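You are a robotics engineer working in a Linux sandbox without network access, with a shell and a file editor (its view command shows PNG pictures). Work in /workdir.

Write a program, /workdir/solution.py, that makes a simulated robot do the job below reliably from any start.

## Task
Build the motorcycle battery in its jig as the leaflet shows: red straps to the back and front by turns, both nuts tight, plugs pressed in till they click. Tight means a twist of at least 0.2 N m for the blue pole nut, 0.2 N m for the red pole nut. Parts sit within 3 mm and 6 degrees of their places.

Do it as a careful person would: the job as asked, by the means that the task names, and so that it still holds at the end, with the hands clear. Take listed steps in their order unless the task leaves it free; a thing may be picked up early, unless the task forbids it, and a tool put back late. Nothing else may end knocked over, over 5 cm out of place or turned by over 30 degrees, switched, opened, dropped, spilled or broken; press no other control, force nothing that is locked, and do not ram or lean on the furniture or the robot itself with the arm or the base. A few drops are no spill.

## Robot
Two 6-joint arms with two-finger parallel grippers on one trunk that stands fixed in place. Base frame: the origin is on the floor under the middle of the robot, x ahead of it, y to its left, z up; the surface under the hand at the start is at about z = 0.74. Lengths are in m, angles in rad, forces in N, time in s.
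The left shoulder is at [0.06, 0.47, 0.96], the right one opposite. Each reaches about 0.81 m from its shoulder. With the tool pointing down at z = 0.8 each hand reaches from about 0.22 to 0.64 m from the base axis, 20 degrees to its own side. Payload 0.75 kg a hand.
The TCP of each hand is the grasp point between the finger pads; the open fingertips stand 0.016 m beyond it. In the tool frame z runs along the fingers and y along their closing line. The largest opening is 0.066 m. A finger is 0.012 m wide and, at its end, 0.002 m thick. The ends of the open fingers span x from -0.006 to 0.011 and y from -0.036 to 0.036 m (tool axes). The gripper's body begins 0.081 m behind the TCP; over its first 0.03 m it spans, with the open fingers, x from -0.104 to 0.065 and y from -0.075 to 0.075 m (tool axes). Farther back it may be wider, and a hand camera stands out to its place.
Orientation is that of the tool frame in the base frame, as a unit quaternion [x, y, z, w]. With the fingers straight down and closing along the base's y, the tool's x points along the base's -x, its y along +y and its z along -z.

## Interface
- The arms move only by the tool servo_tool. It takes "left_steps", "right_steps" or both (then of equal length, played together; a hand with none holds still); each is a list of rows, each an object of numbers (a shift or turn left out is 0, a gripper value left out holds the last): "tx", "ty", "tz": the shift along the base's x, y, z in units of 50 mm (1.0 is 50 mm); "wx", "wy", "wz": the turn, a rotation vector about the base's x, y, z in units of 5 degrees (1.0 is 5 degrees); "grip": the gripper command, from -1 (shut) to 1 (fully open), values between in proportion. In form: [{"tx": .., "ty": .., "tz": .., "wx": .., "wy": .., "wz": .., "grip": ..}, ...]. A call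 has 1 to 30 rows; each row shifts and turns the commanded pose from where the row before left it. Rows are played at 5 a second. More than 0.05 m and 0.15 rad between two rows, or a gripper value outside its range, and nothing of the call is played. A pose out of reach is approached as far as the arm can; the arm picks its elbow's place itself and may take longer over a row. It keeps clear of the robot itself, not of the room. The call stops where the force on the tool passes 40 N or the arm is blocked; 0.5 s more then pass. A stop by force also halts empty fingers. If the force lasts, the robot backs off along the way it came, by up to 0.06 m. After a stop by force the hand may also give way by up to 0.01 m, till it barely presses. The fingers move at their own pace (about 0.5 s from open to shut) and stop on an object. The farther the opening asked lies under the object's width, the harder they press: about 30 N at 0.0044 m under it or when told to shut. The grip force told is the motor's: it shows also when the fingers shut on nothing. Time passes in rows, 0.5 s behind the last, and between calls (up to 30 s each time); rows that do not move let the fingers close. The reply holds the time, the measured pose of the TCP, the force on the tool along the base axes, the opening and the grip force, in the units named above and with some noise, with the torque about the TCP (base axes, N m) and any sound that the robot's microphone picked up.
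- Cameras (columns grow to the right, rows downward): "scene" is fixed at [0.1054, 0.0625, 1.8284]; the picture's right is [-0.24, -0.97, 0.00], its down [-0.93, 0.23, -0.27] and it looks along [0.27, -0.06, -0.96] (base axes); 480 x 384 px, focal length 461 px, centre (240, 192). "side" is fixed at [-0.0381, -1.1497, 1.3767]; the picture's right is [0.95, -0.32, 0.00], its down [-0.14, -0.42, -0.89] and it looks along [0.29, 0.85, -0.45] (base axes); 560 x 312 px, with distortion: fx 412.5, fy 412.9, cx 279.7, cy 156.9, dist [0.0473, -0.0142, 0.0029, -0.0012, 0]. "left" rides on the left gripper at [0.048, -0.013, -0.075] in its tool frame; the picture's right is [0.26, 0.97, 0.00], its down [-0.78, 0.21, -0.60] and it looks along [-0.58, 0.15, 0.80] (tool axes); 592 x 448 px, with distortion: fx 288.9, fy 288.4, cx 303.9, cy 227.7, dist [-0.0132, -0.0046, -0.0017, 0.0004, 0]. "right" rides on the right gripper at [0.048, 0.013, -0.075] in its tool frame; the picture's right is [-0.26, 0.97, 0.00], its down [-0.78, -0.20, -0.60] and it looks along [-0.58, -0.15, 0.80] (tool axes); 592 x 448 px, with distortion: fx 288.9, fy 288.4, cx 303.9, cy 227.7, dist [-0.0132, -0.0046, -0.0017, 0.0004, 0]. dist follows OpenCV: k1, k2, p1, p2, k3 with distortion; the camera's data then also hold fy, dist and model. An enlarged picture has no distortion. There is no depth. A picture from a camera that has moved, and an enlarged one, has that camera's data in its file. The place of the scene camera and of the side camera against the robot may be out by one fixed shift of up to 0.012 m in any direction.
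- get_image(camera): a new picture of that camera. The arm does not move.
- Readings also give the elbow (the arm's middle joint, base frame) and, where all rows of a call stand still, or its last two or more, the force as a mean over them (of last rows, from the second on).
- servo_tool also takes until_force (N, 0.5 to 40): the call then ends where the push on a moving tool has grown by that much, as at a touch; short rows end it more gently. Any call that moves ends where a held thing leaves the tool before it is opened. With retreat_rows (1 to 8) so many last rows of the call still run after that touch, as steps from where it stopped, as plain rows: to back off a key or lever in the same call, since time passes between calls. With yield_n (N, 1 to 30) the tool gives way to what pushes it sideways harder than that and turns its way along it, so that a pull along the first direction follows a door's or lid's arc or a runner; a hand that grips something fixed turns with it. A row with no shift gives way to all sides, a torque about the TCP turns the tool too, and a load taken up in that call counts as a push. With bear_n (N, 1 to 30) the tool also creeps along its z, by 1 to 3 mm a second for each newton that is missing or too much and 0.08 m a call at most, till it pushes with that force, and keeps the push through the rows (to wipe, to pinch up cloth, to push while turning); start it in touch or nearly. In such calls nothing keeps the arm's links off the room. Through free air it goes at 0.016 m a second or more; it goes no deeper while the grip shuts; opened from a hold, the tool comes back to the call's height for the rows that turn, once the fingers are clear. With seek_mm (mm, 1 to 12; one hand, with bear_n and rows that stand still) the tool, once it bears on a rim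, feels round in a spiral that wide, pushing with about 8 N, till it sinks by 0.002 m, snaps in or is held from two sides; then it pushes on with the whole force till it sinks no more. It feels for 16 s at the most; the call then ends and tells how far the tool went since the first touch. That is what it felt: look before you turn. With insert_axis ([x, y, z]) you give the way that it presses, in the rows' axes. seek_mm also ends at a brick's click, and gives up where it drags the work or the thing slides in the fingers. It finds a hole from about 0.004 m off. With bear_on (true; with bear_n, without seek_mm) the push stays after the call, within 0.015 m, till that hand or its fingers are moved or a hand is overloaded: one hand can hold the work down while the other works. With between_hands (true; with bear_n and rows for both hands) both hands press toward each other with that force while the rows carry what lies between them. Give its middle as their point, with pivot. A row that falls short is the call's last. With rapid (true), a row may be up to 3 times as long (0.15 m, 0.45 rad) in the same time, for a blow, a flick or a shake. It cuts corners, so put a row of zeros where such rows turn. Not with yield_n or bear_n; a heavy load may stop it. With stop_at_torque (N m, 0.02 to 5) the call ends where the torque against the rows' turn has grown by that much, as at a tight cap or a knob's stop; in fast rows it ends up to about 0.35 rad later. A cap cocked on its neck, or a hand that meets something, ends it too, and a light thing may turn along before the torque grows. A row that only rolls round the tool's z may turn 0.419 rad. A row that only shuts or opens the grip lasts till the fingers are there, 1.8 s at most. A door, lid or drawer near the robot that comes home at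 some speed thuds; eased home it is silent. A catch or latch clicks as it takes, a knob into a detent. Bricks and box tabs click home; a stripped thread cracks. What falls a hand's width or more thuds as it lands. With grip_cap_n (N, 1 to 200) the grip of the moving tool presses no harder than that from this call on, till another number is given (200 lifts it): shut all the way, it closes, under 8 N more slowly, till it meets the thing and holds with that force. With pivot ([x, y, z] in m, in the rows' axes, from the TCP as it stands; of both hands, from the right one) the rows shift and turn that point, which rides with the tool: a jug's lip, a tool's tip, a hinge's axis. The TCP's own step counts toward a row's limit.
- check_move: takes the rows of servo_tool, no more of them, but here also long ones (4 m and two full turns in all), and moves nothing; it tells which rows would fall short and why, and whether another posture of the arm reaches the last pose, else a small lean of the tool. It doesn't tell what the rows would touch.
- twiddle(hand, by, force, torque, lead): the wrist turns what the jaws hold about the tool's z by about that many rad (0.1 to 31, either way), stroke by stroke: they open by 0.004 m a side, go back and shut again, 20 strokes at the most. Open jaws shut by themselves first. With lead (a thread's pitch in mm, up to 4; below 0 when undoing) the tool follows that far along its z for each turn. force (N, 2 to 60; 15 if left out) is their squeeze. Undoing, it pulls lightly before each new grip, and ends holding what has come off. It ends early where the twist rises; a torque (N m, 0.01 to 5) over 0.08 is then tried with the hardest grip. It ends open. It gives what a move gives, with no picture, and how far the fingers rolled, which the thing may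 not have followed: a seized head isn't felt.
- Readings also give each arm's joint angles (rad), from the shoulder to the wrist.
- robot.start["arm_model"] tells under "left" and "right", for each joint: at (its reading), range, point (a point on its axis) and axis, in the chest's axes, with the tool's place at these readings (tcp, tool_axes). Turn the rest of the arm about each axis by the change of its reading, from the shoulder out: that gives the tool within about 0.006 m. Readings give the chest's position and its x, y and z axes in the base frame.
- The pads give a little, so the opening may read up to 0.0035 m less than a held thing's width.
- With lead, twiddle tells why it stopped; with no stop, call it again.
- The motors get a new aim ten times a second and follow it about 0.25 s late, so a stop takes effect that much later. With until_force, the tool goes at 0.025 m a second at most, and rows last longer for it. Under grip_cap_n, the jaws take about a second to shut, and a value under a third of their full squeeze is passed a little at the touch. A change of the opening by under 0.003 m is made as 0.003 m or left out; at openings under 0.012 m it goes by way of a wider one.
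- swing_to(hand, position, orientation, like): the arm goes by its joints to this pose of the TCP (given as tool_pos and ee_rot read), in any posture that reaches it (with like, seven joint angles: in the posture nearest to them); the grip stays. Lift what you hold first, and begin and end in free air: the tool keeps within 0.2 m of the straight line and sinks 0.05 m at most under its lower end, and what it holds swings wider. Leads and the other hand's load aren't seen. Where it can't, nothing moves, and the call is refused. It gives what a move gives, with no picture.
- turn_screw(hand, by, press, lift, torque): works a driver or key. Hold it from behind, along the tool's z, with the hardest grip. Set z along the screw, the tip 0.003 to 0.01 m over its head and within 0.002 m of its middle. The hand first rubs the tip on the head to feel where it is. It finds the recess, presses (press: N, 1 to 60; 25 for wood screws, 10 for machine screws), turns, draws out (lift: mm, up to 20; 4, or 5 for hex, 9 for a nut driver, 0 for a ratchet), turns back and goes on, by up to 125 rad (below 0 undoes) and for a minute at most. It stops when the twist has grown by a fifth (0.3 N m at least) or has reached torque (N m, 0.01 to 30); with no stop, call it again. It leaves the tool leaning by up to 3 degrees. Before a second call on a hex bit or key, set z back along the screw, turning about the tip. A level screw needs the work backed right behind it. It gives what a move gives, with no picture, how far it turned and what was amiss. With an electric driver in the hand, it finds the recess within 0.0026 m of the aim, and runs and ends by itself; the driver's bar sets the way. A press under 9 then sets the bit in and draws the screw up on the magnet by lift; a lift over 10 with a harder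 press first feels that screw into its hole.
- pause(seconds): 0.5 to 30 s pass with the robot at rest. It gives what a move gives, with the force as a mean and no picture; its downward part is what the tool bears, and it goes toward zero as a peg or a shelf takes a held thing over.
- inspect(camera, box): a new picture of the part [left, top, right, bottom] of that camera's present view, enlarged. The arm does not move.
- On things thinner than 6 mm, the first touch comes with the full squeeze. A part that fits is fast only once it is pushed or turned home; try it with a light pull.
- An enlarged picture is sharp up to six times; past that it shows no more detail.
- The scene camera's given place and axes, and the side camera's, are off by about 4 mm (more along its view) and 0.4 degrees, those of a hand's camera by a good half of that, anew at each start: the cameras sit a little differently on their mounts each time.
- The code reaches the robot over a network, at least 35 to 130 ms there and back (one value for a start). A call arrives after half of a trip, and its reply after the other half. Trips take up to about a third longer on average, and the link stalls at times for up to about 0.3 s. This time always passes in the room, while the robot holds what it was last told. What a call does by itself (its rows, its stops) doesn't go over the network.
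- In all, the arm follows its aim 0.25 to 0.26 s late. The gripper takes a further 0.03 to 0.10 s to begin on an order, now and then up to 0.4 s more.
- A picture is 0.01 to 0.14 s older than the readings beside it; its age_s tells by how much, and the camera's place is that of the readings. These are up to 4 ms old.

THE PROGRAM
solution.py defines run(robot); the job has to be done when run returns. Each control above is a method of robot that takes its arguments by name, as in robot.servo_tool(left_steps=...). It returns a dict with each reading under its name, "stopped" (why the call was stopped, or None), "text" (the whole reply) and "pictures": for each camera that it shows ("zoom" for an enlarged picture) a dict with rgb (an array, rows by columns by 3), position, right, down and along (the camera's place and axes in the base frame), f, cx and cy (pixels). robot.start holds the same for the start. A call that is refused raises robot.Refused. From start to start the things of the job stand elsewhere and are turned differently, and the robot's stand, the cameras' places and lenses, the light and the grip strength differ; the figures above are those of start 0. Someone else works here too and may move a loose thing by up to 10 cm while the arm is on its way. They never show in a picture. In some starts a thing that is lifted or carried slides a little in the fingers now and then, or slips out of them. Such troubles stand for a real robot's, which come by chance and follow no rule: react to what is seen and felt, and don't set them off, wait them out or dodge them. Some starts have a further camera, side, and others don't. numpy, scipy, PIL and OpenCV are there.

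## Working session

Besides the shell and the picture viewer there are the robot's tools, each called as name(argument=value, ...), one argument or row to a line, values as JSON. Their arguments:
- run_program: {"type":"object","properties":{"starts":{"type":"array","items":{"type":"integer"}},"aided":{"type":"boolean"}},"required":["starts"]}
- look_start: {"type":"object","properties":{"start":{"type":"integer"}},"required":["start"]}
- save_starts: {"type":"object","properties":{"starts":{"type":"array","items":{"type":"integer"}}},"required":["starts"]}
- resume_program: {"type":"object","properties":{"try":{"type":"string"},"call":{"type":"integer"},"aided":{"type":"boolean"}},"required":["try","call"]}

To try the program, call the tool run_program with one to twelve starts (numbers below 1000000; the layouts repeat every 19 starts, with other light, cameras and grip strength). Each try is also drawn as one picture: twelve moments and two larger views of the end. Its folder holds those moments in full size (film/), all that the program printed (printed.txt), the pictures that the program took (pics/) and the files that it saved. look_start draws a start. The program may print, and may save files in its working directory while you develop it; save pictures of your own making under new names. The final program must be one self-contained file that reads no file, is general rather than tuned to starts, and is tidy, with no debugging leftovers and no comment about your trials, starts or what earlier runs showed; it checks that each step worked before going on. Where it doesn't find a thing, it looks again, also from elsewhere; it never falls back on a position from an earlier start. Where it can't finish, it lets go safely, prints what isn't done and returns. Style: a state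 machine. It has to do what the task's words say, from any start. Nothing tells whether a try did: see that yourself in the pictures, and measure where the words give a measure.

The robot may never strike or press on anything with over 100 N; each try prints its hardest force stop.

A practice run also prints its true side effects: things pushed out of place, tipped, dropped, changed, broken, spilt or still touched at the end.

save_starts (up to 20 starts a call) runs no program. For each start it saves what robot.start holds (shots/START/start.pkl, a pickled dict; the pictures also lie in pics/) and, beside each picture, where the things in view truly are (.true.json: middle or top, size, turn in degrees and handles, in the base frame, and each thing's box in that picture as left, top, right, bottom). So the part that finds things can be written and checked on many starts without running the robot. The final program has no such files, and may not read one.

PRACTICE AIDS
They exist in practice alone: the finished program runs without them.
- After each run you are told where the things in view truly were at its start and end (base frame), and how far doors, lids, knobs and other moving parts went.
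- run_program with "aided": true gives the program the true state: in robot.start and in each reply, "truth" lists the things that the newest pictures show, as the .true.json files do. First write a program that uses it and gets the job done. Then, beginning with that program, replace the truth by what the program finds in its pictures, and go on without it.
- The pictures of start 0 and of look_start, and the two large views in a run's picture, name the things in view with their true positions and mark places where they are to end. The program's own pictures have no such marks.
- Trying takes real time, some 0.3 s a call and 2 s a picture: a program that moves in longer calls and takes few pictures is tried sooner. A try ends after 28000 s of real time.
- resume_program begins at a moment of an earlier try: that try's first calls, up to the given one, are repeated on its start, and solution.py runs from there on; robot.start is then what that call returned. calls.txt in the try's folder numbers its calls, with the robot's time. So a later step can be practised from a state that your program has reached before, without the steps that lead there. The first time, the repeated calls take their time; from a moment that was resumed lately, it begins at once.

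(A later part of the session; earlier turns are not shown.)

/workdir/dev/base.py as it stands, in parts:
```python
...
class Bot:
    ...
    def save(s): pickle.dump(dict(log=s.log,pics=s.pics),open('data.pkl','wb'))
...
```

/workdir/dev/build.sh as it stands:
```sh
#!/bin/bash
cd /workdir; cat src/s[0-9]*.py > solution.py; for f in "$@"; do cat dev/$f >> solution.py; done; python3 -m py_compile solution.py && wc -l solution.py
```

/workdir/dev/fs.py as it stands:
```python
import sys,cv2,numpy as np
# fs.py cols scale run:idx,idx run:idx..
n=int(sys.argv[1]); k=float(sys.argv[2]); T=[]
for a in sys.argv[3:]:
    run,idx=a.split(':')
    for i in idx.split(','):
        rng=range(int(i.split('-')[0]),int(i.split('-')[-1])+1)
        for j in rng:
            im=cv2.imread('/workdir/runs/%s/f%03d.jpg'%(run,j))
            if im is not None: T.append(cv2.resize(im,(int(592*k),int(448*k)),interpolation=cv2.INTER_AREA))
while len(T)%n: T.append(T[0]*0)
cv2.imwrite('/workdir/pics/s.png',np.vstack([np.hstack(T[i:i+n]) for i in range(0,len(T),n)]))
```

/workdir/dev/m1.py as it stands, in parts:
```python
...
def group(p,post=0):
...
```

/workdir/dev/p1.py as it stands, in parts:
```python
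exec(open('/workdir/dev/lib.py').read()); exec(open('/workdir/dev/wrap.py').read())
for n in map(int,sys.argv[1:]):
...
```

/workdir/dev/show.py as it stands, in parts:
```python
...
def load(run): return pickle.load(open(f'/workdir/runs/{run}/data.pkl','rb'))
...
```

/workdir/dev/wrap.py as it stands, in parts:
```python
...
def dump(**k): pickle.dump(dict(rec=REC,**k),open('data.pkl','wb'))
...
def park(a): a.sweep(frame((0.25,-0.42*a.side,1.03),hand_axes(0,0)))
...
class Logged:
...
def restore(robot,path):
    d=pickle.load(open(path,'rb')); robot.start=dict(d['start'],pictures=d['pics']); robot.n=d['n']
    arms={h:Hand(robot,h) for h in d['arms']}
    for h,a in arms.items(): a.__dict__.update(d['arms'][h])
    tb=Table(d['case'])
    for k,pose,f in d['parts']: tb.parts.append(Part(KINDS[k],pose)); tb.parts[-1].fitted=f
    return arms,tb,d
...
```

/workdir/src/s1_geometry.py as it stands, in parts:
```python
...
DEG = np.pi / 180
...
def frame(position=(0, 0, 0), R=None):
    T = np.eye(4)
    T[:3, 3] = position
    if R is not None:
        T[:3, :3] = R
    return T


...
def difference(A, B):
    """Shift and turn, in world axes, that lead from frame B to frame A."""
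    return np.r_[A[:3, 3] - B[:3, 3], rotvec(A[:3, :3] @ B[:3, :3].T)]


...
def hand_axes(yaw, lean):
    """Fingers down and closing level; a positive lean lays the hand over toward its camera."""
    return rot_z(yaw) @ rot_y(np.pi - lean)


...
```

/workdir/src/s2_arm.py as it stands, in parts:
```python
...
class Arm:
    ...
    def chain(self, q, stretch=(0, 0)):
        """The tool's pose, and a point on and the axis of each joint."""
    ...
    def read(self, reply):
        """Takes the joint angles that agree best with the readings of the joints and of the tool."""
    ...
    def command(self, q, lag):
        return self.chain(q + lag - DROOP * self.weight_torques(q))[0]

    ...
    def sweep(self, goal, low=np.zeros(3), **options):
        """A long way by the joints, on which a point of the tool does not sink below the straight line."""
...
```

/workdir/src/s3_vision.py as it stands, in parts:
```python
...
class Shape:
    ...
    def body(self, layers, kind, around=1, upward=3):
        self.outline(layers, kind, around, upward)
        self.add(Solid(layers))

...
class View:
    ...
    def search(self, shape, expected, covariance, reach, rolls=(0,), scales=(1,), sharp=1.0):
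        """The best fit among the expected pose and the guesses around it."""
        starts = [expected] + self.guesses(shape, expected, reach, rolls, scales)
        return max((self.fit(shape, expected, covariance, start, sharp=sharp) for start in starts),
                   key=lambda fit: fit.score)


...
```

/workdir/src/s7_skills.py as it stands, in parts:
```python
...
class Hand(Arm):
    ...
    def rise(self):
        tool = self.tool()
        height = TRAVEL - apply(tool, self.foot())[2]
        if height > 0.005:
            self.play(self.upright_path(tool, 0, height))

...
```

```bash
cd /workdir; cut -c1-330 runs/018_start1/log.txt | sed -e 's/stopped in row \([0-9]*\).*/STOP\1/' -e 's/q \[[^]]*\]//' | head -75; python3 dev/fs.py 4 0.7 018_start1:1-13
```

```text
219 inspect {'camera': 'left', 'box': [203, 0, 592, 294]}
# 001 locate  0.81 [-0.3  0.8 -0.4] [-0.1 -0.3 -0.2]
220 396.7 servo_tool left {'rows': 1, 'sum': [0, 0, 0, 0, 0, 0], 'g': [0.06]} | pos [0.4259, 0.1336, 0.9445]  F [-0.7, 0.7, -1.6] T [-0.06, -0.02, -0.02] open 0.0335 gf 0.0 stop None | 
221 403.3 servo_tool left {'rows': 30, 'sum': [-139.0, -240.9, -11.5, -25.4, 1.2, -140.1], 'g': []} | pos [0.2876, -0.1053, 0.9399]  F [-1.4, 4.9, -1.9] T [0.08, 0.01, 0.0] open 0.0335 gf 0.0 stop None | 
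222 405.1 servo_tool left {'rows': 6, 'sum': [-53.3, -39.3, -2.7, -4.8, -7.5, -30.6], 'g': []} | pos [0.2345, -0.1467, 0.9359]  F [0.6, -2.7, 0.8] T [0.12, 0.02, 0.01] open 0.0335 gf 0.2 stop None | 
223 407.2 servo_tool left {'rows': 8, 'sum': [4.4, 0.9, -146.9, 0.5, 0.2, 0.7], 'g': []} | pos [0.2368, -0.1454, 0.7952]  F [1.2, -0.7, 1.0] T [0.1, 0.02, -0.04] open 0.0335 gf 0.1 stop None | 
224 inspect {'camera': 'left', 'box': [207, 27, 437, 201]}
# 002 locate 0 seal 0.60 [-1.4  1.8 -1.6] [0. 0. 0.]
225 408.5 servo_tool left {'rows': 3, 'sum': [-3.5, 1.1, -21.9, 0.2, -0.3, 0.1], 'g': []} | pos [0.2359, -0.1425, 0.7722]  F [0.0, -0.3, 0.9] T [0.04, 0.04, 0.04] open 0.0335 gf 0.0 stop None | 
226 409.5 servo_tool left {'rows': 2, 'sum': [5.1, -5.6, 18.7, -1.7, -0.4, 0.4], 'g': []} | pos [0.2356, -0.1432, 0.7738]  F [-0.8, 1.8, -0.4] T [-0.1, -0.03, -0.01] open 0.0335 gf 0.1 stop None | 
227 410.5 servo_tool left {'rows': 2, 'sum': [1.5, 0.3, 1.7, 0.0, -0.1, -0.0], 'g': []} | pos [0.2373, -0.1427, 0.7742]  F [0.4, -0.4, -1.1] T [-0.1, -0.05, 0.02] open 0.0335 gf 0.0 stop None | 
228 411.6 servo_tool left {'rows': 4, 'sum': [-2.2, 6.2, -32.3, 1.6, 0.5, -0.1], 'g': []} | pos [0.2385, -0.1429, 0.769]  F [-0.2, 0.8, 3.1] T [0.12, 0.18, -0.04] open 0.0335 gf 0.0 stop None | left hand out of reach, approached as far as the arm can: row 3 (row 3: the arm would 
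229 412.4 servo_tool left {'rows': 2, 'sum': [-4.5, 3.3, -18.0, 0.8, 0.2, -0.2], 'g': []} | pos [0.2385, -0.1429, 0.7688]  F [-0.8, 1.7, 5.8] T [0.16, 0.28, -0.07] open 0.0335 gf 0.0 stop None | left hand out of reach, approached as far as the arm can: row 1 (row 1: the arm would
230 413.2 servo_tool left {'rows': 2, 'sum': [-4.4, 3.2, -17.9, 0.8, 0.2, -0.2], 'g': []} | pos [0.2385, -0.1429, 0.7688]  F [-0.3, 1.9, 5.7] T [0.11, 0.34, -0.11] open 0.0335 gf 0.0 stop None | left hand out of reach, approached as far as the arm can: row 1 (row 1: the arm would
231 413.9 servo_tool left {'rows': 2, 'sum': [-4.4, 3.2, -17.9, 0.8, 0.2, -0.2], 'g': []} | pos [0.2385, -0.1429, 0.7687]  F [-0.9, 1.9, 6.3] T [0.11, 0.36, -0.19] open 0.0335 gf 0.1 stop None | left hand out of reach, approached as far as the arm can: row 1 (row 1: the arm would
232 414.7 servo_tool left {'rows': 2, 'sum': [-4.4, 3.3, -17.8, 0.8, 0.2, -0.2], 'g': []} | pos [0.2385, -0.1429, 0.7687]  F [-0.3, 2.8, 6.7] T [0.07, 0.39, -0.19] open 0.0335 gf 0.2 stop None | left hand out of reach, approached as far as the arm can: row 1 (row 1: the arm would
233 415.6 servo_tool left {'rows': 1, 'sum': [0, 0, 0, 0, 0, 0], 'g': [-1.0]} | pos [0.2385, -0.1428, 0.7687]  F [-1.0, 4.7, 5.1] T [-0.01, 0.29, -0.1] open 0.0000 gf 22.4 stop None | 
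234 417.2 servo_tool left {'rows': 5, 'sum': [0.3, -1.5, 49.9, -0.8, -0.2, -0.0], 'g': []} | pos [0.2371, -0.14, 0.7937]  F [1.4, -4.5, -2.0] T [-0.08, 0.01, 0.01] open 0.0000 gf 22.9 stop None | 
235 419.2 servo_tool left {'rows': 7, 'sum': [-3.1, 6.5, 141.2, 1.3, 0.5, -0.5], 'g': []} | pos [0.236, -0.1383, 0.9484]  F [-1.4, 4.8, -1.0] T [-0.09, 0.02, -0.01] open 0.0000 gf 23.1 stop None | 
236 425.8 servo_tool left {'rows': 30, 'sum': [149.9, 281.2, -0.1, 19.6, 13.9, 146.6], 'g': []} | pos [0.3866, 0.1391, 0.9482]  F [2.6, -2.8, 0.4] T [-0.08, -0.03, -0.02] open 0.0000 gf 22.4 stop None | 
237 427.7 servo_tool left {'rows': 7, 'sum': [2.6, 53.0, -1.5, 5.0, -3.5, 24.1], 'g': []} | pos [0.3894, 0.1927, 0.9487]  F [1.9, -1.8, 0.0] T [-0.05, -0.01, 0.0] open 0.0000 gf 22.7 stop None | 
238 428.9 servo_tool left {'rows': 3, 'sum': [-2.0, -1.6, -21.4, 1.0, 0.8, -0.2], 'g': []} | pos [0.388, 0.1936, 0.9386]  F [1.1, -0.9, 2.2] T [0.05, 0.03, 0.01] open 0.0000 gf 22.5 stop None | 
239 inspect {'camera': 'left', 'box': [232, 106, 374, 213]}
# 003 inspect_hold 0 seal 0.00 [0. 0. 0.] [ 0. -0.  0.]
240 inspect {'camera': 'left', 'box': [237, 49, 387, 162]}
# 004 fetch 0 seal 0.71 [0.4 0.6 0.1] [ 0. -0. -0.]
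241 430.7 servo_tool left {'rows': 5, 'sum': [-1.1, -0.7, -17.5, 0.0, 0.4, -0.0], 'g': []} | pos [0.3868, 0.193, 0.922]  F [0.1, -0.7, 1.1] T [0.05, 0.03, 0.02] open 0.0000 gf 22.9 stop None | 
242 431.7 servo_tool left {'rows': 2, 'sum': [4.3, -1.2, 2.7, -0.7, -0.6, 0.1], 'g': []} | pos [0.387, 0.1929, 0.9203]  F [-2.8, 1.6, 0.3] T [0.08, 0.06, 0.01] open 0.0000 gf 22.7 stop None | 
243 432.6 servo_tool left {'rows': 2, 'sum': [2.2, -0.6, 10.1, -0.8, -1.3, -0.1], 'g': []} | pos [0.3886, 0.193, 0.921]  F [-0.4, 0.3, -0.4] T [0.06, 0.08, 0.02] open 0.0000 gf 22.7 stop None | 
244 433.6 servo_tool left {'rows': 2, 'sum': [-1.3, 0.1, 1.3, -0.0, 0.3, 0.2], 'g': []} | pos [0.3882, 0.1922, 0.9213]  F [-1.0, 0.2, -0.6] T [-0.01, -0.04, -0.03] open 0.0000 gf 22.2 stop None | 
245 436.2 servo_tool left {'until_force': 6, 'rows': 8, 'sum': [-2.0, 2.5, -33.3, 1.2, 1.0, -0.0], 'g': []} | pos [0.3888, 0.1926, 0.9082]  F [-0.4, -1.3, 4.0] T [-0.04, -0.01, -0.02] open 0.0000 gf 22.8 stop STOP8
246 437.6 servo_tool left {'until_force': 8, 'rows': 8, 'sum': [-0.6, 2.4, -35.7, 0.6, 0.8, 0.1], 'g': []} | pos [0.3875, 0.1947, 0.9085]  F [-0.9, 0.1, -0.8] T [-0.04, -0.08, -0.03] open 0.0000 gf 22.8 stop STOP3
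247 438.6 servo_tool left {'rows': 1, 'sum': [0, 0, 0, 0, 0, 0], 'g': [-0.76]} | pos [0.3853, 0.1959, 0.9095]  F [-1.8, 1.6, -0.5] T [-0.05, -0.08, -0.02] open 0.0081 gf 0.1 stop None | 
248 440.3 servo_tool left {'rows': 6, 'sum': [-1.4, 1.6, 48.0, -0.0, 0.0, -0.2], 'g': []} | pos [0.3842, 0.1973, 0.9458]  F [0.3, 0.4, -0.8] T [-0.05, -0.04, 0.0] open 0.0081 gf 0.1 stop None | 
249 inspect {'camera': 'left', 'box': [195, 0, 427, 176]}
# 005 locate 0 seal 0.15 [-4.5  5.8  0.5] [-0. -0.  0.]
250 get_image {'camera': 'scene'}
# checkpoint 250 
251 445.6 servo_tool left {'rows': 20, 'sum': [-139.1, 219.2, 74.7, -24.1, 9.3, -88.3], 'g': []} | pos [0.2487, 0.4154, 1.0358]  F [1.8, -0.6, 0.2] T [0.05, 0.08, -0.03] open 0.0081 gf 0.1 stop None | 
252 446.5 servo_tool right {'rows': 1, 'sum': [0, 0, 0, 0, 0, 0], 'g': [0.06]} | pos [0.2432, -0.4173, 1.0282]  F [-0.5, -0.3, 0.1] T [0.01, -0.03, -0.02] open 0.0350 gf 0.0 stop None | 
253 450.5 servo_tool right {'rows': 17, 'sum': [222.3, 197.6, -87.0, 21.9, -22.7, 92.5], 'g': []} | pos [0.4625, -0.2225, 0.9368]  F [-2.9, -1.3, -0.1] T [-0.01, 0.06, 0.04] open 0.0350 gf 0.1 stop None | 
254 452.7 servo_tool right {'rows': 8, 'sum': [1.6, -5.6, -144.0, -1.1, 0.6, -0.9], 'g': []} | pos [0.4663, -0.2261, 0.7971]  F [0.9, 0.0, 0.8] T [0.0, 0.07, 0.08] open 0.0350 gf 0.1 stop None | 
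255 inspect {'camera': 'right', 'box': [168, 1, 409, 184]}
# 006 locate 1 seal 0.91 [0.6 2.8 0.3] [ 0.  0. -0.]
256 454.2 servo_tool right {'rows': 4, 'sum': [3.7, 6.4, -17.7, -0.0, -0.5, 0.2], 'g': []} | pos [0.4656, -0.2231, 0.7757]  F [-1.3, 0.0, 0.9] T [-0.04, 0.1, 0.03] open 0.0350 gf 0.0 stop None | 
257 455.1 servo_tool right {'rows': 2, 'sum': [2.3, -3.2, 0.2, -0.0, -0.1, -0.4], 'g': []} | pos [0.4685, -0.2235, 0.7764]  F [-3.1, -0.4, 0.3] T [-0.03, -0.05, -0.09] open 0.0350 gf 0.0 stop None | 
258 456.1 servo_tool right {'rows': 2, 'sum': [-5.1, -2.5, -3.0, -0.4, 0.8, 0.4], 'g': []} | pos [0.4683, -0.2246, 0.7759]  F [0.3, -0.5, 1.0] T [-0.03, -0.09, -0.03] open 0.0350 gf 0.0 stop None | 
259 457.5 servo_tool right {'rows': 4, 'sum': [-0.6, -0.4, -14.7, -0.0, 0.2, -0.4], 'g': []} | pos [0.4662, -0.2252, 0.7628]  F [0.6, -0.2, 2.3] T [-0.02, 0.09, 0.03] open 0.0350 gf 0.0 stop None | 
260 458.4 servo_tool right {'rows': 2, 'sum': [-1.0, 3.3, -1.1, -0.0, -0.2, 0.2], 'g': []} | pos [0.4662, -0.2252, 0.7609]  F [0.5, -1.5, 4.4] T [-0.04, 0.01, 0.04] open 0.0348 gf 0.2 stop None | 
261 459.4 servo_tool right {'rows': 2, 'sum': [5.2, 2.7, 3.5, 0.4, -0.8, 0.0], 'g': []} | pos [0.467, -0.2229, 0.7614]  F [-2.2, -0.8, 1.5] T [-0.01, 0.03, 0.05] open 0.0350 gf 0.0 stop None | 
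262 460.4 servo_tool right {'rows': 2, 'sum': [-4.3, -4.3, -2.9, -0.2, 1.0, -0.1], 'g': []} | pos [0.4674, -0.2234, 0.7612]  F [-0.7, -0.3, -0.1] T [0.0, -0.01, -0.04] open 0.0350 gf 0.0 stop None | 
263 461.3 servo_tool right {'rows': 2, 'sum': [3.3, 0.3, 10.3, 0.4, -0.9, 0.1], 'g': []} | pos [0.4666, -0.2241, 0.7612]  F [3.2, 1.8, -0.6] T [-0.01, -0.05, 0.0] open 0.0351 gf 0.1 stop None | 
264 462.3 servo_tool right {'rows': 1, 'sum': [0, 0, 0, 0, 0, 0], 'g': [-1.0]} | pos [0.4669, -0.2243, 0.762]  F [1.4, -0.1, 1.9] T [0.0, -0.06, -0.04] open 0.0151 gf 33.0 stop None | 
265 463.9 servo_tool right {'rows': 5, 'sum': [2.9, 1.7, 44.3, 0.4, -0.7, 0.2], 'g': []} | pos [0.4656, -0.2237, 0.7994]  F [0.9, -0.2, -1.5] T [0.02, -0.05, -0.08] open 0.0151 gf 32.7 stop None | 
266 465.6 servo_tool right {'rows': 6, 'sum': [-6.5, 1.6, 145.1, 1.2, 0.1, 0.6], 'g': []} | pos [0.4639, -0.2209, 0.9458]  F [0.3, 0.3, -1.4] T [0.08, -0.08, -0.06] open 0.0151 gf 32.8 stop None | 
267 469.6 servo_tool right {'rows': 17, 'sum': [-84.6, 309.2, -3.1, 2.7, 2.6, -49.2], 'g': []} | pos [0.3805, 0.0876, 0.9485]  F [-2.1, -4.4, -1.4] T [0.03, 0.03, -0.01] open 0.0151 gf 32.9 stop None | 
268 470.8 servo_tool right {'rows': 3, 'sum': [1.9, -2.8, -13.3, -0.2, 0.5, -0.4], 'g': []} | pos [0.3842, 0.0865, 0.9412]  F [0.0, 0.9, 1.5] T [-0.1, 0.02, 0.0] open 0.0151 gf 33.1 stop None | 
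269 inspect {'camera': 'right', 'box': [222, 105, 381, 225]}
# 007 inspect_hold 1 seal 0.21 [1.1 1.  1.1] [-0.1  0.2  0. ]
270 inspect {'camera': 'right', 'box': [213, 34, 378, 159]}
# 008 fetch 1 seal 0.82 [0.4 0.2 0.1] [-0. -0.  0.]
271 472.5 servo_tool right {'rows': 5, 'sum': [-3.1, 0.5, -20.2, -0.5, 0.1, 0.2], 'g': []} | pos [0.3829, 0.0851, 0.9202]  F [1.4, 0.2, 1.6] T [-0.06, 0.06, -0.03] open 0.0151 gf 32.5 stop None | 
272 473.5 servo_tool right {'rows': 2, 'sum': [0.3, 0.6, 16.9, 1.3, -0.7, -0.0], 'g': []} | pos [0.3825, 0.0842, 0.9201]  F [0.9, 2.8, -0.7] T [-0.07, 0.02, -0.01] open 0.0151 gf 33.1 stop None | 
273 474.5 servo_tool right {'rows': 2, 'sum': [0.1, 1.4, 1.4, 0.5, -0.0, 0.0], 'g': []} | pos [0.3815, 0.0852, 0.9219]  F [-0.1, -0.9, -1.3] T [0.08, 0.0, 0.0] open 0.0151 gf 33.7 stop None | 
274 475.5 servo_tool right {'rows': 2, 'sum': [3.1, -0.8, 0.5, 0.3, -0.1, -0.3], 'g': []} | pos [0.3833, 0.085, 0.9224]  F [0.7, 0.8, -0.8] T [-0.08, 0.04, 0.0] open 0.0151 gf 32.9 stop None | 
275 476.5 servo_tool right {'rows': 2, 'sum': [-2.2, 1.6, 0.2, -0.1, -0.3, 0.6], 'g': []} | pos [0.3837, 0.0853, 0.9232]  F [0.8, 2.4, -0.3] T [-0.08, 0.08, -0.02] open 0.0151 gf 33.3 stop None | 
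276 478.6 servo_tool right {'until_force': 6, 'rows': 9, 'sum': [-2.0, -1.5, -40.7, -1.9, 1.1, -0.4], 'g': []} | pos [0.3809, 0.0855, 0.9159]  F [-1.0, -2.9, -0.3] T [0.08, -0.07, 0.02] open 0.0151 gf 33.0 stop STOP5
277 479.8 servo_tool right {'rows': 3, 'sum': [3.5, -0.0, 8.2, 0.3, -0.1, -0.1], 'g': []} | pos [0.3814, 0.0865, 0.9279]  F [-2.6, -4.3, -0.7] T [0.02, -0.04, -0.05] open 0.0151 gf 33.3 stop None | 
278 480.7 servo_tool right {'rows': 2, 'sum': [1.2, -0.8, -13.3, -0.8, 0.4, -0.1], 'g': []} | pos [0.3835, 0.0864, 0.9209]  F [-0.5, 0.8, 1.3] T [-0.06, 0.02, 0.0] open 0.0151 gf 32.7 stop None | 
279 481.7 servo_tool right {'rows': 2, 'sum': [-3.3, 1.3, 12.5, 0.7, -0.5, 0.2], 'g': []} | pos [0.3818, 0.0862, 0.9205]  F [0.0, -0.1, -0.5] T [0.06, -0.01, 0.01] open 0.0151 gf 32.9 stop None | 
280 482.7 servo_tool right {'rows': 2, 'sum': [3.6, 1.0, 6.3, 0.9, -0.2, -0.6], 'g': []} | pos [0.3827, 0.0873, 0.9236]  F [-1.0, -1.4, -0.9] T [-0.02, -0.04, 0.01] open 0.0151 gf 33.3 stop None | 
281 483.6 servo_tool right {'rows': 2, 'sum': [-0.9, -2.8, -4.6, -0.7, 0.5, -0.1], 'g': []} | pos [0.3825, 0.0865, 0.9231]  F [1.2, 3.0, 0.6] T [0.01, 0.0, -0.01] open 0.0151 gf 32.3 stop None | 
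282 486.8 servo_tool right {'until_force': 6, 'rows': 9, 'sum': [1.1, -1.0, -37.3, -0.6, 0.1, 0.2], 'g': []} | pos [0.3827, 0.0879, 0.9053]  F [-0.6, -0.6, 0.0] T [0.03, -0.01, 0.03] open 0.0207 gf 33.0 stop STOP9
283 488.1 servo_tool right {'until_force': 8, 'rows': 7, 'sum': [1.7, -4.4, -36.9, -1.3, 0.5, -0.2], 'g': []} | pos [0.3827, 0.0877, 0.9034]  F [0.3, 0.4, 1.7] T [-0.05, 0.09, -0.03] open 0.0207 gf 32.9 stop STOP2
284 489.4 servo_tool right {'rows': 1, 'sum': [0, 0, 0, 0, 0, 0], 'g': [-0.13]} | pos [0.3822, 0.0875, 0.9033]  F [1.6, 1.1, 1.5] T [-0.04, 0.08, 0.01] open 0.0287 gf 0.1 stop None | 
```

View /workdir/pics/s.png

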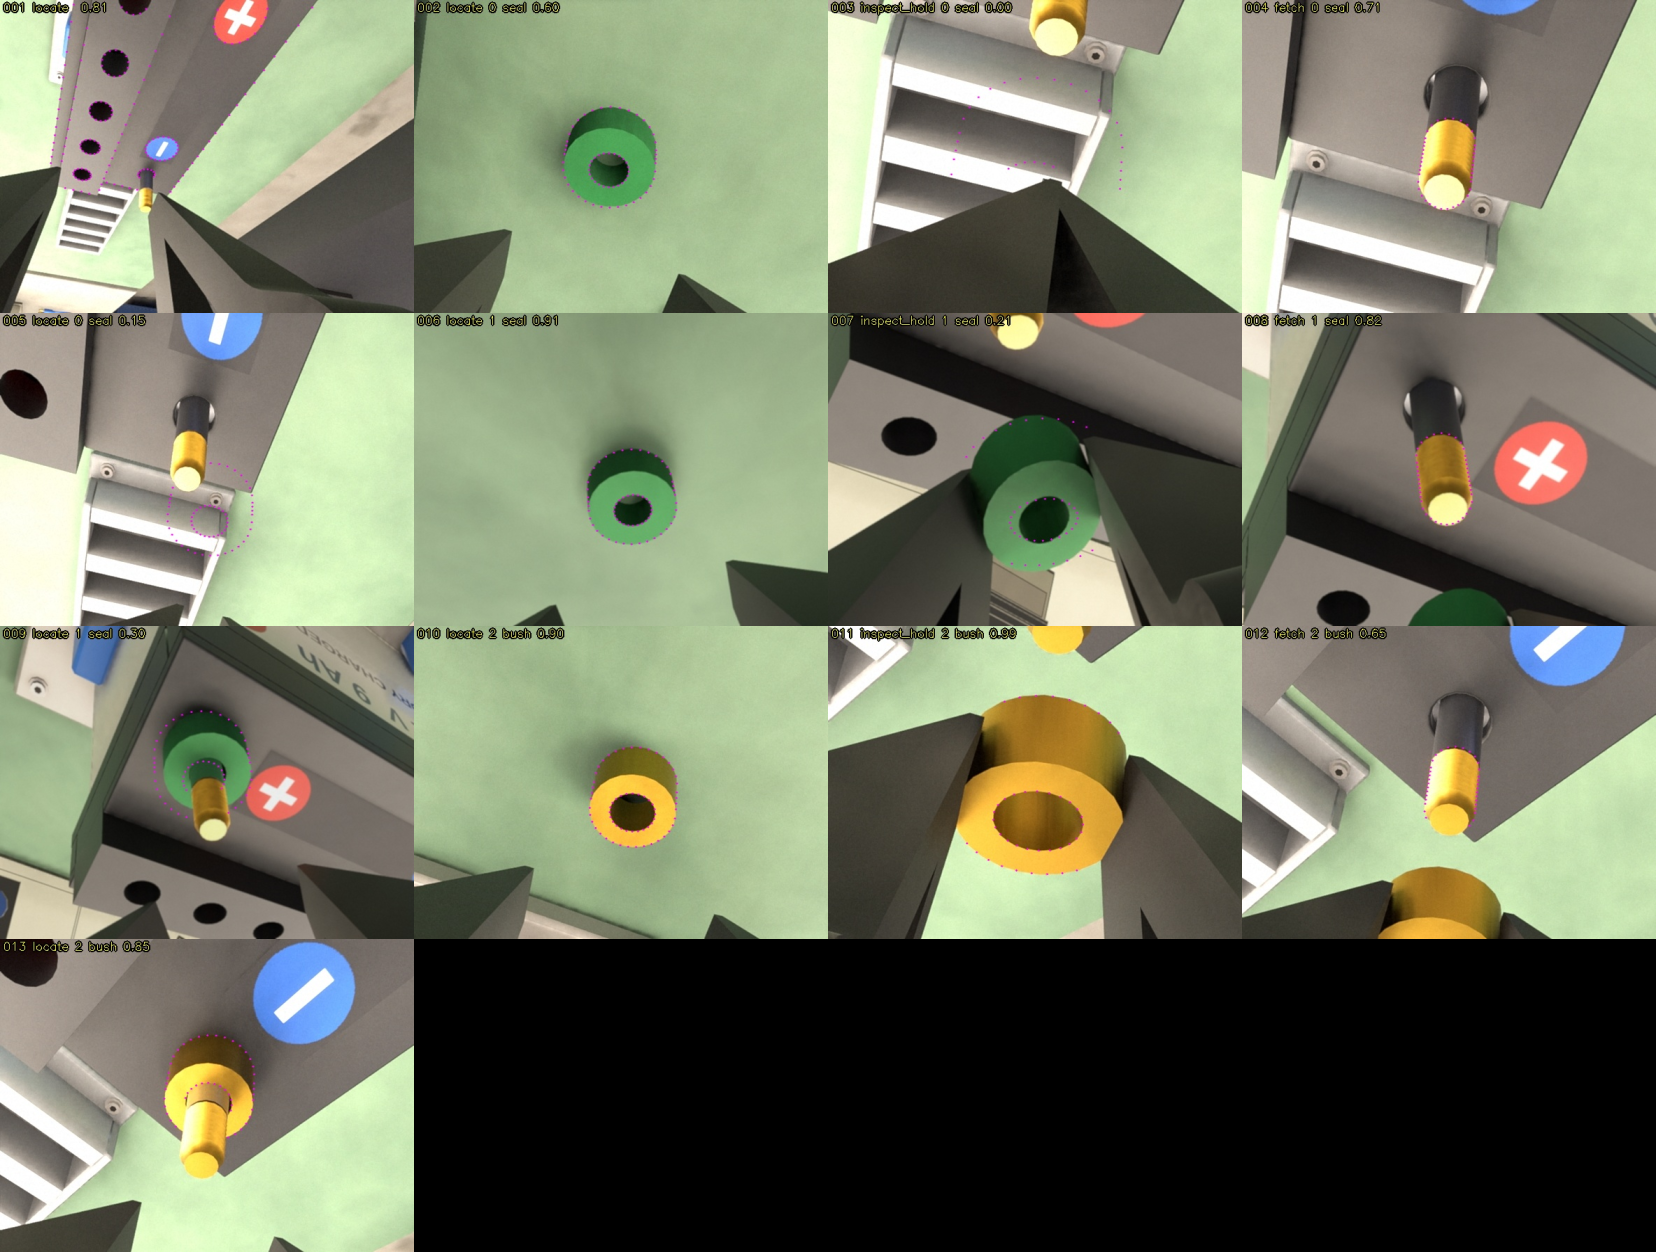

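```bash
cd /workdir; grep -h "out of reach" runs/0*/log.txt | sed -e 's/.*| left hand out/L out/; s/.*| right hand out/R out/' | cut -c1-300 | sort | uniq -c | sort -rn | head; grep "^229 " runs/018_start1/log.txt; python3 - <<'EOF'
import pickle
s=pickle.load(open('/workdir/shots/1/start.pkl','rb'))
print(s['text'])
EOF
```

```text
      2 L out of reach, approached as far as the arm can: row 1 (row 1: the arm would meet the robot's body; short by 0.019 m and 0.017 rad)
      2 L out of reach, approached as far as the arm can: row 1 (row 1: the arm would meet the robot's body; short by 0.018 m and 0.017 rad)
      1 R out of reach, approached as far as the arm can: row 5 (row 5: the arm would meet the robot's body; short by 0.02 m and 0.0 rad) right joints allow a turn about the tool's z of: [0.0, 0.0]
      1 R out of reach, approached as far as the arm can: row 4 (row 4: the arm would meet the robot's body; short by 0.014 m and 0.0 rad) right joints allow a turn about the tool's z of: [1.92, -4.189]
      1 R out of reach, approached as far as the arm can: row 12 (row 12: the arm is stretched; short by 0.008 m and 0.07 rad) right joints allow a turn about the tool's z of: [4.189, -1.745]
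      1 L out of reach, approached as far as the arm can: row 8 (row 8: joint 4 at its end (1 is at the shoulder); short by 0.004 m and 0.052 rad) left joints allow a turn about the tool's z of: [4.538, -1.396]
      1 L out of reach, approached as far as the arm can: row 8 (row 8: joint 4 at its end (1 is at the shoulder); short by 0.002 m and 0.07 rad) left joints allow a turn about the tool's z of: [6.283, -2.618]
      1 L out of reach, approached as far as the arm can: row 4 (row 4: joint 4 at its end (1 is at the shoulder); short by 0.021 m and 0.087 rad) left joints allow a turn about the tool's z of: [2.618, -3.665]
      1 L out of reach, approached as far as the arm can: row 3 (row 3: the arm would meet the robot's body; short by 0.004 m and 0.0 rad)
      1 L out of reach, approached as far as the arm can: row 26 (row 26: joint 4 at its end (1 is at the shoulder); short by 0.003 m and 0.052 rad) left joints allow a turn about the tool's z of: [2.269, -4.014]
229 412.4 servo_tool left {'rows': 2, 'sum': [-4.5, 3.3, -18.0, 0.8, 0.2, -0.2], 'g': []} | pos [0.2385, -0.1429, 0.7688] q [1.267, 1.019, 0.0, 0.935, 0.091, 0.813, -0.099] F [-0.8, 1.7, 5.8] T [0.16, 0.28, -0.07] open 0.0335 gf 0.0 stop None | left hand out of reach, approached as far as the arm can: row 1 (row 1: the arm would meet the robot's body; short by 0.019 m and 0.017 rad)
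time_s: 0.0
left_tool_pos: [0.3045, 0.1807, 1.0907]
left_ee_rot: [0.002, 1.0, 0.006, -0.004]
left_contact_force: [0.1, -0.6, 1.3]
left_torque: [0.03, -0.01, 0.02]
left_opening: 0.066
left_gripper_force: 0.0
left_joint angles: [0.869, 0.082, 0.0, 1.367, 0.0, 1.709, 0.866]
left_elbow: [0.114, 0.4062, 1.254]
right_tool_pos: [0.2819, -0.0594, 1.0494]
right_ee_rot: [-0.003, 1.0, -0.007, -0.003]
right_contact_force: [0.2, -0.2, -0.3]
right_torque: [-0.03, 0.04, 0.0]
right_opening: 0.066
right_gripper_force: 0.1
right_joint angles: [1.075, 0.403, 0.0, 1.047, 0.0, 1.709, 1.07]
right_elbow: [0.1419, -0.318, 1.2129]
chest position: [-0.0, 0.0001, 0.96]
chest axes: [[1.0, -0.0004, 0.0], [0.0004, 1.0, 0.0], [0.0, 0.0, 1.0]]
```

View /workdir/runs/018_start1/film.png

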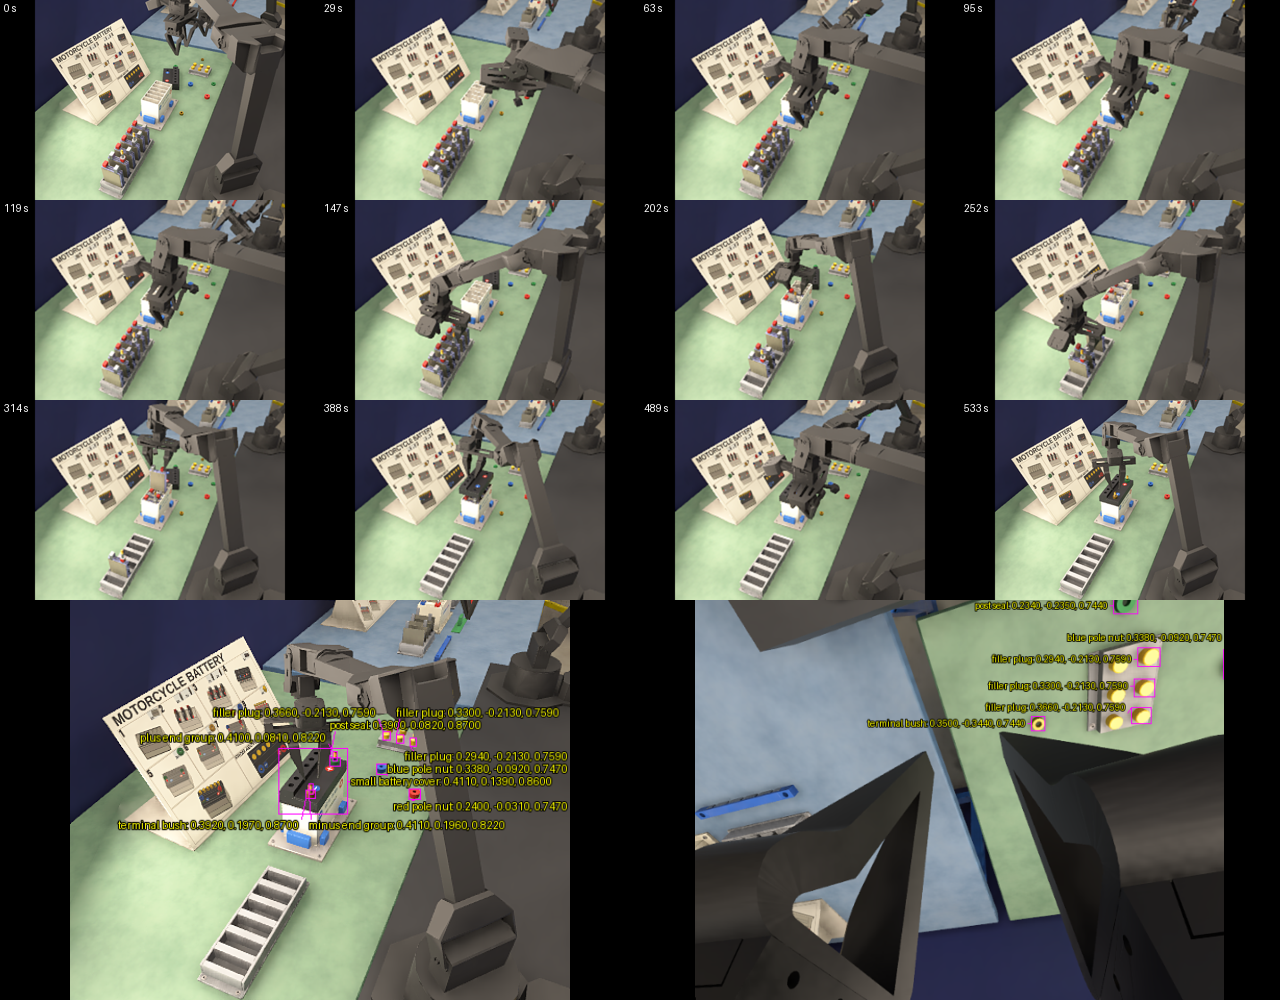

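```bash
cd /workdir; cat > dev/x8.py <<'EOF'
import re
def run(robot):
    robot=Logged(robot); arms,tb,d=restore(robot,'/workdir/runs/017_start1/ck0218.pkl')
    a=arms['left']; a.park(); out=[]; first=True
    keys=('tx','ty','tz','wx','wy','wz')
    def row(A,B): s=difference(B,A); return dict(zip(keys,map(float,np.r_[s[:3]/.05,s[3:]/(5*DEG)])))
    for y in(-0.05,0.12,0.35):
     for z in(0.757,0.80,0.86,0.92):
      line=[]
      for yaw,lean in((0,0),(90,0),(-90,0),(170,0),(0,25),(0,-25),(90,25),(-90,25),(170,25)):
        A=a.chain(a.q)[0]; R=hand_axes(yaw*DEG,lean*DEG); B=frame((0.33,y,0.95),R); C=frame((0.33,y,z),R)
        rows=[row(A,B),row(B,C)]+[dict(tx=-0.2)]*26
        r=robot.check_move(left_steps=rows)
        if first: print(r.keys(),r['text'][:900]); first=False
        m=re.search(r'row (\d+)[^:]*: ([^;]*)',r['text'])
        k=int(m.group(1)) if m else 99
        line.append('%d/%d:%s%s'%(yaw,lean,'%.2f'%(0.33-(k-3)*.01) if k>2 else 'row%d'%k,'' if m and 'body' in m.group(2) else '*'))
        out.append((y,z,yaw,lean,r['text']))
      print(y,z,' '.join(line))
    pickle.dump(out,open('body.pkl','wb'))
EOF
dev/build.sh wrap.py x8.py
```

```text
1163 solution.py
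```

resume_program(
  try="017_start1",
  call=218,
  aided=true,
)

```text
start 1: the program ran to its end; ended at 405 s after 109 calls; force stops 0; side effects: none; picture: runs/019_start1/film.png
truly, at the start (base frame, m): minus end group middle [0.39, 0.402, 0.816], turned -90.0 degrees; small plate group middle [0.39, 0.51, 0.8], turned -90.0 degrees; small plate group middle [0.39, 0.33, 0.8], turned -90.0 degrees; small plate group middle [0.39, 0.438, 0.8], turned -90.0 degrees; small plate group middle [0.39, 0.366, 0.8], turned -90.0 degrees; plus end group middle [0.39, 0.474, 0.816], turned 90.0 degrees; small battery cover middle [0.44, -0.093, 0.758], turned 110.0 degrees; post seal middle [0.463, -0.219, 0.744], turned -83.0 degrees; terminal bush middle [0.35, -0.344, 0.744], turned 19.0 degrees; post seal middle [0.238, -0.145, 0.744], turned -172.0 degrees; terminal bush middle [0.31, 0.114, 0.744], turned -156.0 degrees; blue pole nut middle [0.338, -0.092, 0.747], turned -84.0 degrees; red pole nut middle [0.24, -0.031, 0.747], turned -63.0 degrees; filler plug middle [0.294, -0.213, 0.759], turned -90.0 degrees; filler plug middle [0.33, -0.213, 0.759], turned -90.0 degrees; filler plug middle [0.366, -0.213, 0.759], turned -90.0 degrees
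truly, at the end (base frame, m): minus end group middle [0.411, 0.196, 0.822], turned -90.0 degrees; small plate group middle [0.411, 0.127, 0.806], turned 90.0 degrees; plus end group middle [0.409, 0.081, 0.822], turned 90.0 degrees; small battery cover middle [0.41, 0.139, 0.86], turned -90.0 degrees; post seal middle [0.463, -0.219, 0.744], turned -83.0 degrees; terminal bush middle [0.35, -0.344, 0.744], turned 19.0 degrees; post seal middle [0.238, -0.145, 0.744], turned -172.0 degrees; terminal bush middle [0.31, 0.114, 0.744], turned -156.0 degrees; blue pole nut middle [0.338, -0.092, 0.747], turned -84.0 degrees; red pole nut middle [0.24, -0.031, 0.747], turned -63.0 degrees; filler plug middle [0.294, -0.213, 0.759], turned -90.0 degrees; filler plug middle [0.33, -0.213, 0.759], turned -90.0 degrees; filler plug middle [0.366, -0.213, 0.759], turned -90.0 degrees; filler plug middle [0.294, -0.247, 0.759], turned -90.0 degrees; filler plug middle [0.33, -0.247, 0.759], turned -90.0 degrees; filler plug middle [0.366, -0.247, 0.759], turned -90.0 degrees
dict_keys(['stopped', 'text', 'left hand would fall short', 'truth', 'pictures']) left hand would fall short: row 1, 12, 13, 14, 15, 16, 17, 18, 19, 20, 21, 22, 23, 24, 25, 26, 27, 28 (row 1: the arm is stretched; short by 0.008 m and 0.0 rad; no clear posture reaches the last pose from here)
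-0.05 0.757 0/0:row1* 90/0:row1* -90/0:row1* 170/0:row1* 0/25:0.27 0/-25:row1* 90/25:row1* -90/25:0.25 170/25:row1*
-0.05 0.8 0/0:row1* 90/0:row1* -90/0:row1* 170/0:row1* 0/25:0.23 0/-25:row1* 90/25:row1* -90/25:0.22 170/25:row1*
-0.05 0.86 0/0:row1* 90/0:row1* -90/0:row1* 170/0:row1* 0/25:-0.63* 0/-25:row1* 90/25:row1* -90/25:-0.63* 170/25:row1*
-0.05 0.92 0/0:row1* 90/0:row1* -90/0:row1* 170/0:row1* 0/25:-0.63* 0/-25:row1* 90/25:row1* -90/25:-0.63* 170/25:row1*
0.12 0.757 0/0:0.24 90/0:0.26 -90/0:0.25 170/0:row1* 0/25:0.27 0/-25:0.19 90/25:0.26 -90/25:0.25 170/25:row1*
0.12 0.8 0/0:0.20 90/0:0.22 -90/0:0.22 170/0:row1* 0/25:0.23 0/-25:0.20 90/25:0.22 -90/25:0.22 170/25:row1*
0.12 0.86 0/0:-0.63* 90/0:0.09* -90/0:-0.63* 170/0:row1* 0/25:-0.63* 0/-25:-0.63* 90/25:0.10* -90/25:-0.63* 170/25:row1*
0.12 0.92 0/0:-0.63* 90/0:0.09* -90/0:-0.63* 170/0:row1* 0/25:-0.63* 0/-25:-0.63* 90/25:0.09* -90/25:-0.63* 170/25:row1*
0.35 0.757 0/0:0.24 90/0:0.26 -90/0:0.25 170/0:row1* 0/25:0.27 0/-25:0.19 90/25:0.26 -90/25:0.25 170/25:row1*
0.35 0.8 0/0:0.20 90/0:0.22 -90/0:0.22 170/0:row1* 0/25:0.23 0/-25:0.20 90/25:0.22 -90/25:0.23 170/25:row1*
0.35 0.86 0/0:0.15 90/0:0.14 -90/0:0.11 170/0:row1* 0/25:0.18 0/-25:0.14 90/25:0.08* -90/25:0.18 170/25:row1*
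0.35 0.92 0/0:-0.63* 90/0:-0.63* -90/0:-0.63* 170/0:row1* 0/25:-0.63* 0/-25:-0.63* 90/25:0.08* -90/25:0.08 170/25:row1*
```

```bash
cd /workdir; cat > dev/x8.py <<'EOF'
import re
def run(robot):
    robot=Logged(robot); arms,tb,d=restore(robot,'/workdir/runs/017_start1/ck0218.pkl')
    a=arms['left']; a.rise(); a.sweep(frame((0.3,0.2,0.95),hand_axes(0,0))); out=[]
    keys=('tx','ty','tz','wx','wy','wz'); rng=np.random.default_rng(1)
    def row(A,B): s=difference(B,A); return dict(zip(keys,map(float,np.r_[s[:3]/.05,s[3:]/(5*DEG)])))
    for n in range(420):
        y=rng.choice([0.15,0.15,0.25,0.4]); z=rng.uniform(.75,.8) if n<300 else rng.uniform(.8,.95); yaw=rng.uniform(-200,100); lean=rng.uniform(-30,45)
        A=a.command(a.q,a.lag); M=frame((0.33,y,0.93),hand_axes(yaw*DEG/2,0)); R=hand_axes(yaw*DEG,lean*DEG); C=frame((0.36,y,z),R)
        rows=[row(A,M),row(M,C),dict(tx=-0.26/.05)]
        r=robot.check_move(left_steps=rows); out.append((y,z,yaw,lean,r['text']))
    print(out[:5])
    pickle.dump(out,open('body.pkl','wb'))
EOF
dev/build.sh wrap.py x8.py
```

```text
1156 solution.py
```

resume_program(
  try="017_start1",
  call=218,
  aided=true,
)

```text
start 1: the program ran to its end; ended at 420 s after 421 calls; force stops 0; side effects: none; picture: runs/020_start1/film.png
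truly, at the start (base frame, m): minus end group middle [0.39, 0.402, 0.816], turned -90.0 degrees; small plate group middle [0.39, 0.51, 0.8], turned -90.0 degrees; small plate group middle [0.39, 0.33, 0.8], turned -90.0 degrees; small plate group middle [0.39, 0.438, 0.8], turned -90.0 degrees; small plate group middle [0.39, 0.366, 0.8], turned -90.0 degrees; plus end group middle [0.39, 0.474, 0.816], turned 90.0 degrees; small battery cover middle [0.44, -0.093, 0.758], turned 110.0 degrees; post seal middle [0.463, -0.219, 0.744], turned -83.0 degrees; terminal bush middle [0.35, -0.344, 0.744], turned 19.0 degrees; post seal middle [0.238, -0.145, 0.744], turned -172.0 degrees; terminal bush middle [0.31, 0.114, 0.744], turned -156.0 degrees; blue pole nut middle [0.338, -0.092, 0.747], turned -84.0 degrees; red pole nut middle [0.24, -0.031, 0.747], turned -63.0 degrees; filler plug middle [0.294, -0.213, 0.759], turned -90.0 degrees; filler plug middle [0.33, -0.213, 0.759], turned -90.0 degrees; filler plug middle [0.366, -0.213, 0.759], turned -90.0 degrees
truly, at the end (base frame, m): minus end group middle [0.411, 0.196, 0.822], turned -90.0 degrees; small plate group middle [0.411, 0.127, 0.806], turned 90.0 degrees; plus end group middle [0.409, 0.081, 0.822], turned 90.0 degrees; small battery cover middle [0.41, 0.139, 0.86], turned -90.0 degrees; post seal middle [0.463, -0.219, 0.744], turned -83.0 degrees; terminal bush middle [0.35, -0.344, 0.744], turned 19.0 degrees; post seal middle [0.238, -0.145, 0.744], turned -172.0 degrees; terminal bush middle [0.31, 0.114, 0.744], turned -156.0 degrees; blue pole nut middle [0.338, -0.092, 0.747], turned -84.0 degrees; red pole nut middle [0.24, -0.031, 0.747], turned -63.0 degrees; filler plug middle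 [0.294, -0.213, 0.759], turned -90.0 degrees; filler plug middle [0.33, -0.213, 0.759], turned -90.0 degrees; filler plug middle [0.366, -0.213, 0.759], turned -90.0 degrees; filler plug middle [0.294, -0.247, 0.759], turned -90.0 degrees; filler plug middle [0.33, -0.247, 0.759], turned -90.0 degrees; filler plug middle [0.366, -0.247, 0.759], turned -90.0 degrees
[(np.float64(0.15), 0.7975231848162968, -156.75211618410987, 41.148708535293295, "left hand would fall short: row 3 (row 3: the arm would meet the robot's body; short by 0.099 m and 0.0 rad; no clear posture reaches the last pose from here)"), (np.float64(0.25), 0.7655915726005242, -73.0020653082273, 32.07769453653313, "left hand would fall short: row 3 (row 3: the arm would meet the robot's body; short by 0.169 m and 0.0 rad; no clear posture reaches the last pose from here)"), (np.float64(0.15), 0.777479684383653, -191.7322660270795, 26.513483150610497, "left hand would fall short: row 3 (row 3: the arm would meet the robot's body; short by 0.092 m and 0.0 rad; no clear posture reaches the last pose from here)"), (np.float64(0.15), 0.776907165660964, -101.08048505027234, 29.13215275713032, "left hand would fall short: row 3 (row 3: the arm would meet the robot's body; short by 0.142 m and 0.0 rad; no clear posture reaches the last pose from here)"), (np.float64(0.15), 0.7726748944740326, -159.78749082585057, 0.23347398353469373, "left hand would fall short: row 3 (row 3: the arm would meet the robot's body; short by 0.12 m and 0.0 rad; no clear posture reaches the last pose from here)")]
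```

```bash
cd /workdir; cat > dev/b1.py <<'EOF'
exec(open('/workdir/dev/lib.py').read())
import re,collections
from scipy.optimize import least_squares
out=pickle.load(open('runs/020_start1/body.pkl','rb')); D=[]; other=collections.Counter()
for y,z,yaw,lean,t in out:
    m=re.search(r"\(row 3: the arm would meet the robot's body; short by ([\d.]+) m",t)
    if m: D.append((y,z,yaw,lean,0.1+float(m.group(1))))
    else:
        other[re.sub(r'[\d.]+ (m|rad)','',t)[:90]]+=1
        if 'short' not in t: D.append((y,z,yaw,lean,0.1))
print(other); D=np.array(D); np.save('dev/body.npy',D)
low=D[D[:,0]<0.3]
def lim(p,d,n):
    xb,zb=p[:2]; S=p[2:].reshape(n,4); o=[]
    for y,z,yaw,lean,_ in d:
        R=hand_axes(yaw*DEG,lean*DEG); c=S[:,:3]@R.T+(0,0,z); r=S[:,3]; dz=np.maximum(c[:,2]-zb,0)
        need=np.where(dz<r,xb+np.sqrt(np.maximum(r*r-dz*dz,1e-8))-c[:,0],0.1-(dz-r)*3)
        o.append(max(need.max(),0.1))
    return np.array(o)
rng=np.random.default_rng(0)
for n in(2,3,4,5):
    best=None
    for t in range(8):
        p0=np.r_[0.16,0.8,np.c_[rng.normal(0,.02,(n,2)),np.linspace(-.02,-.12,n),np.linspace(.03,.06,n)].ravel()]
        r=least_squares(lambda p:lim(p,low,n)-low[:,4],p0,loss='soft_l1',f_scale=.003,max_nfev=40)
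        if best is None or r.cost<best.cost: best=r
    print(n,best.x[:2],best.x[2:].reshape(n,4),np.percentile(np.abs(best.fun),[50,90,99]))
EOF
time python3 dev/b1.py
```

```text
Counter({'every row is in reach': 56, "left hand would fall short: row 2, 3 (row 2: the arm can't take that pose from this postur": 6, 'left hand would fall short: row 3 (row 3: joint 6 at its end (1 is at the shoulder); short': 3, 'left hand would fall short: row 2, 3 (row 2: joint 6 at its end (1 is at the shoulder); sh': 2, "left hand would fall short: row 3 (row 3: the arm can't take that pose from this posture; ": 2, 'left hand would fall short: row 3 (row 3: joint 4, 6 at its end (1 is at the shoulder); sh': 1})
2 [0.1659 0.8466] [[ 0.0044  0.0006 -0.0572  0.0599]
 [-0.0108 -0.0548 -0.1167  0.0445]] [0.0031 0.0174 0.0346]
3 [0.1474 0.8238] [[ 0.0017 -0.0156 -0.0332  0.0627]
 [ 0.0032  0.0212 -0.0832  0.0766]
 [-0.0016 -0.0407 -0.0956  0.0718]] [0.0026 0.012  0.0422]
4 [0.1603 0.8322] [[ 0.0033 -0.0069 -0.037   0.0563]
 [-0.0076 -0.0513 -0.107   0.0543]
 [ 0.0048  0.0263 -0.0884  0.06  ]
 [-0.0201  0.0229 -0.2058  0.0512]] [0.0029 0.0105 0.027 ]
5 [0.1617 0.8253] [[ 0.0043 -0.0135 -0.0078  0.0372]
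 [-0.0028 -0.0343 -0.0583  0.0433]
 [ 0.0042  0.0169 -0.0769  0.0641]
 [-0.0024 -0.0467 -0.0967  0.055 ]
 [-0.0343  0.0123 -0.1251  0.0587]] [0.0025 0.0112 0.042 ]
real	1m22.707s
user	1m22.667s
sys	0m0.080s
```

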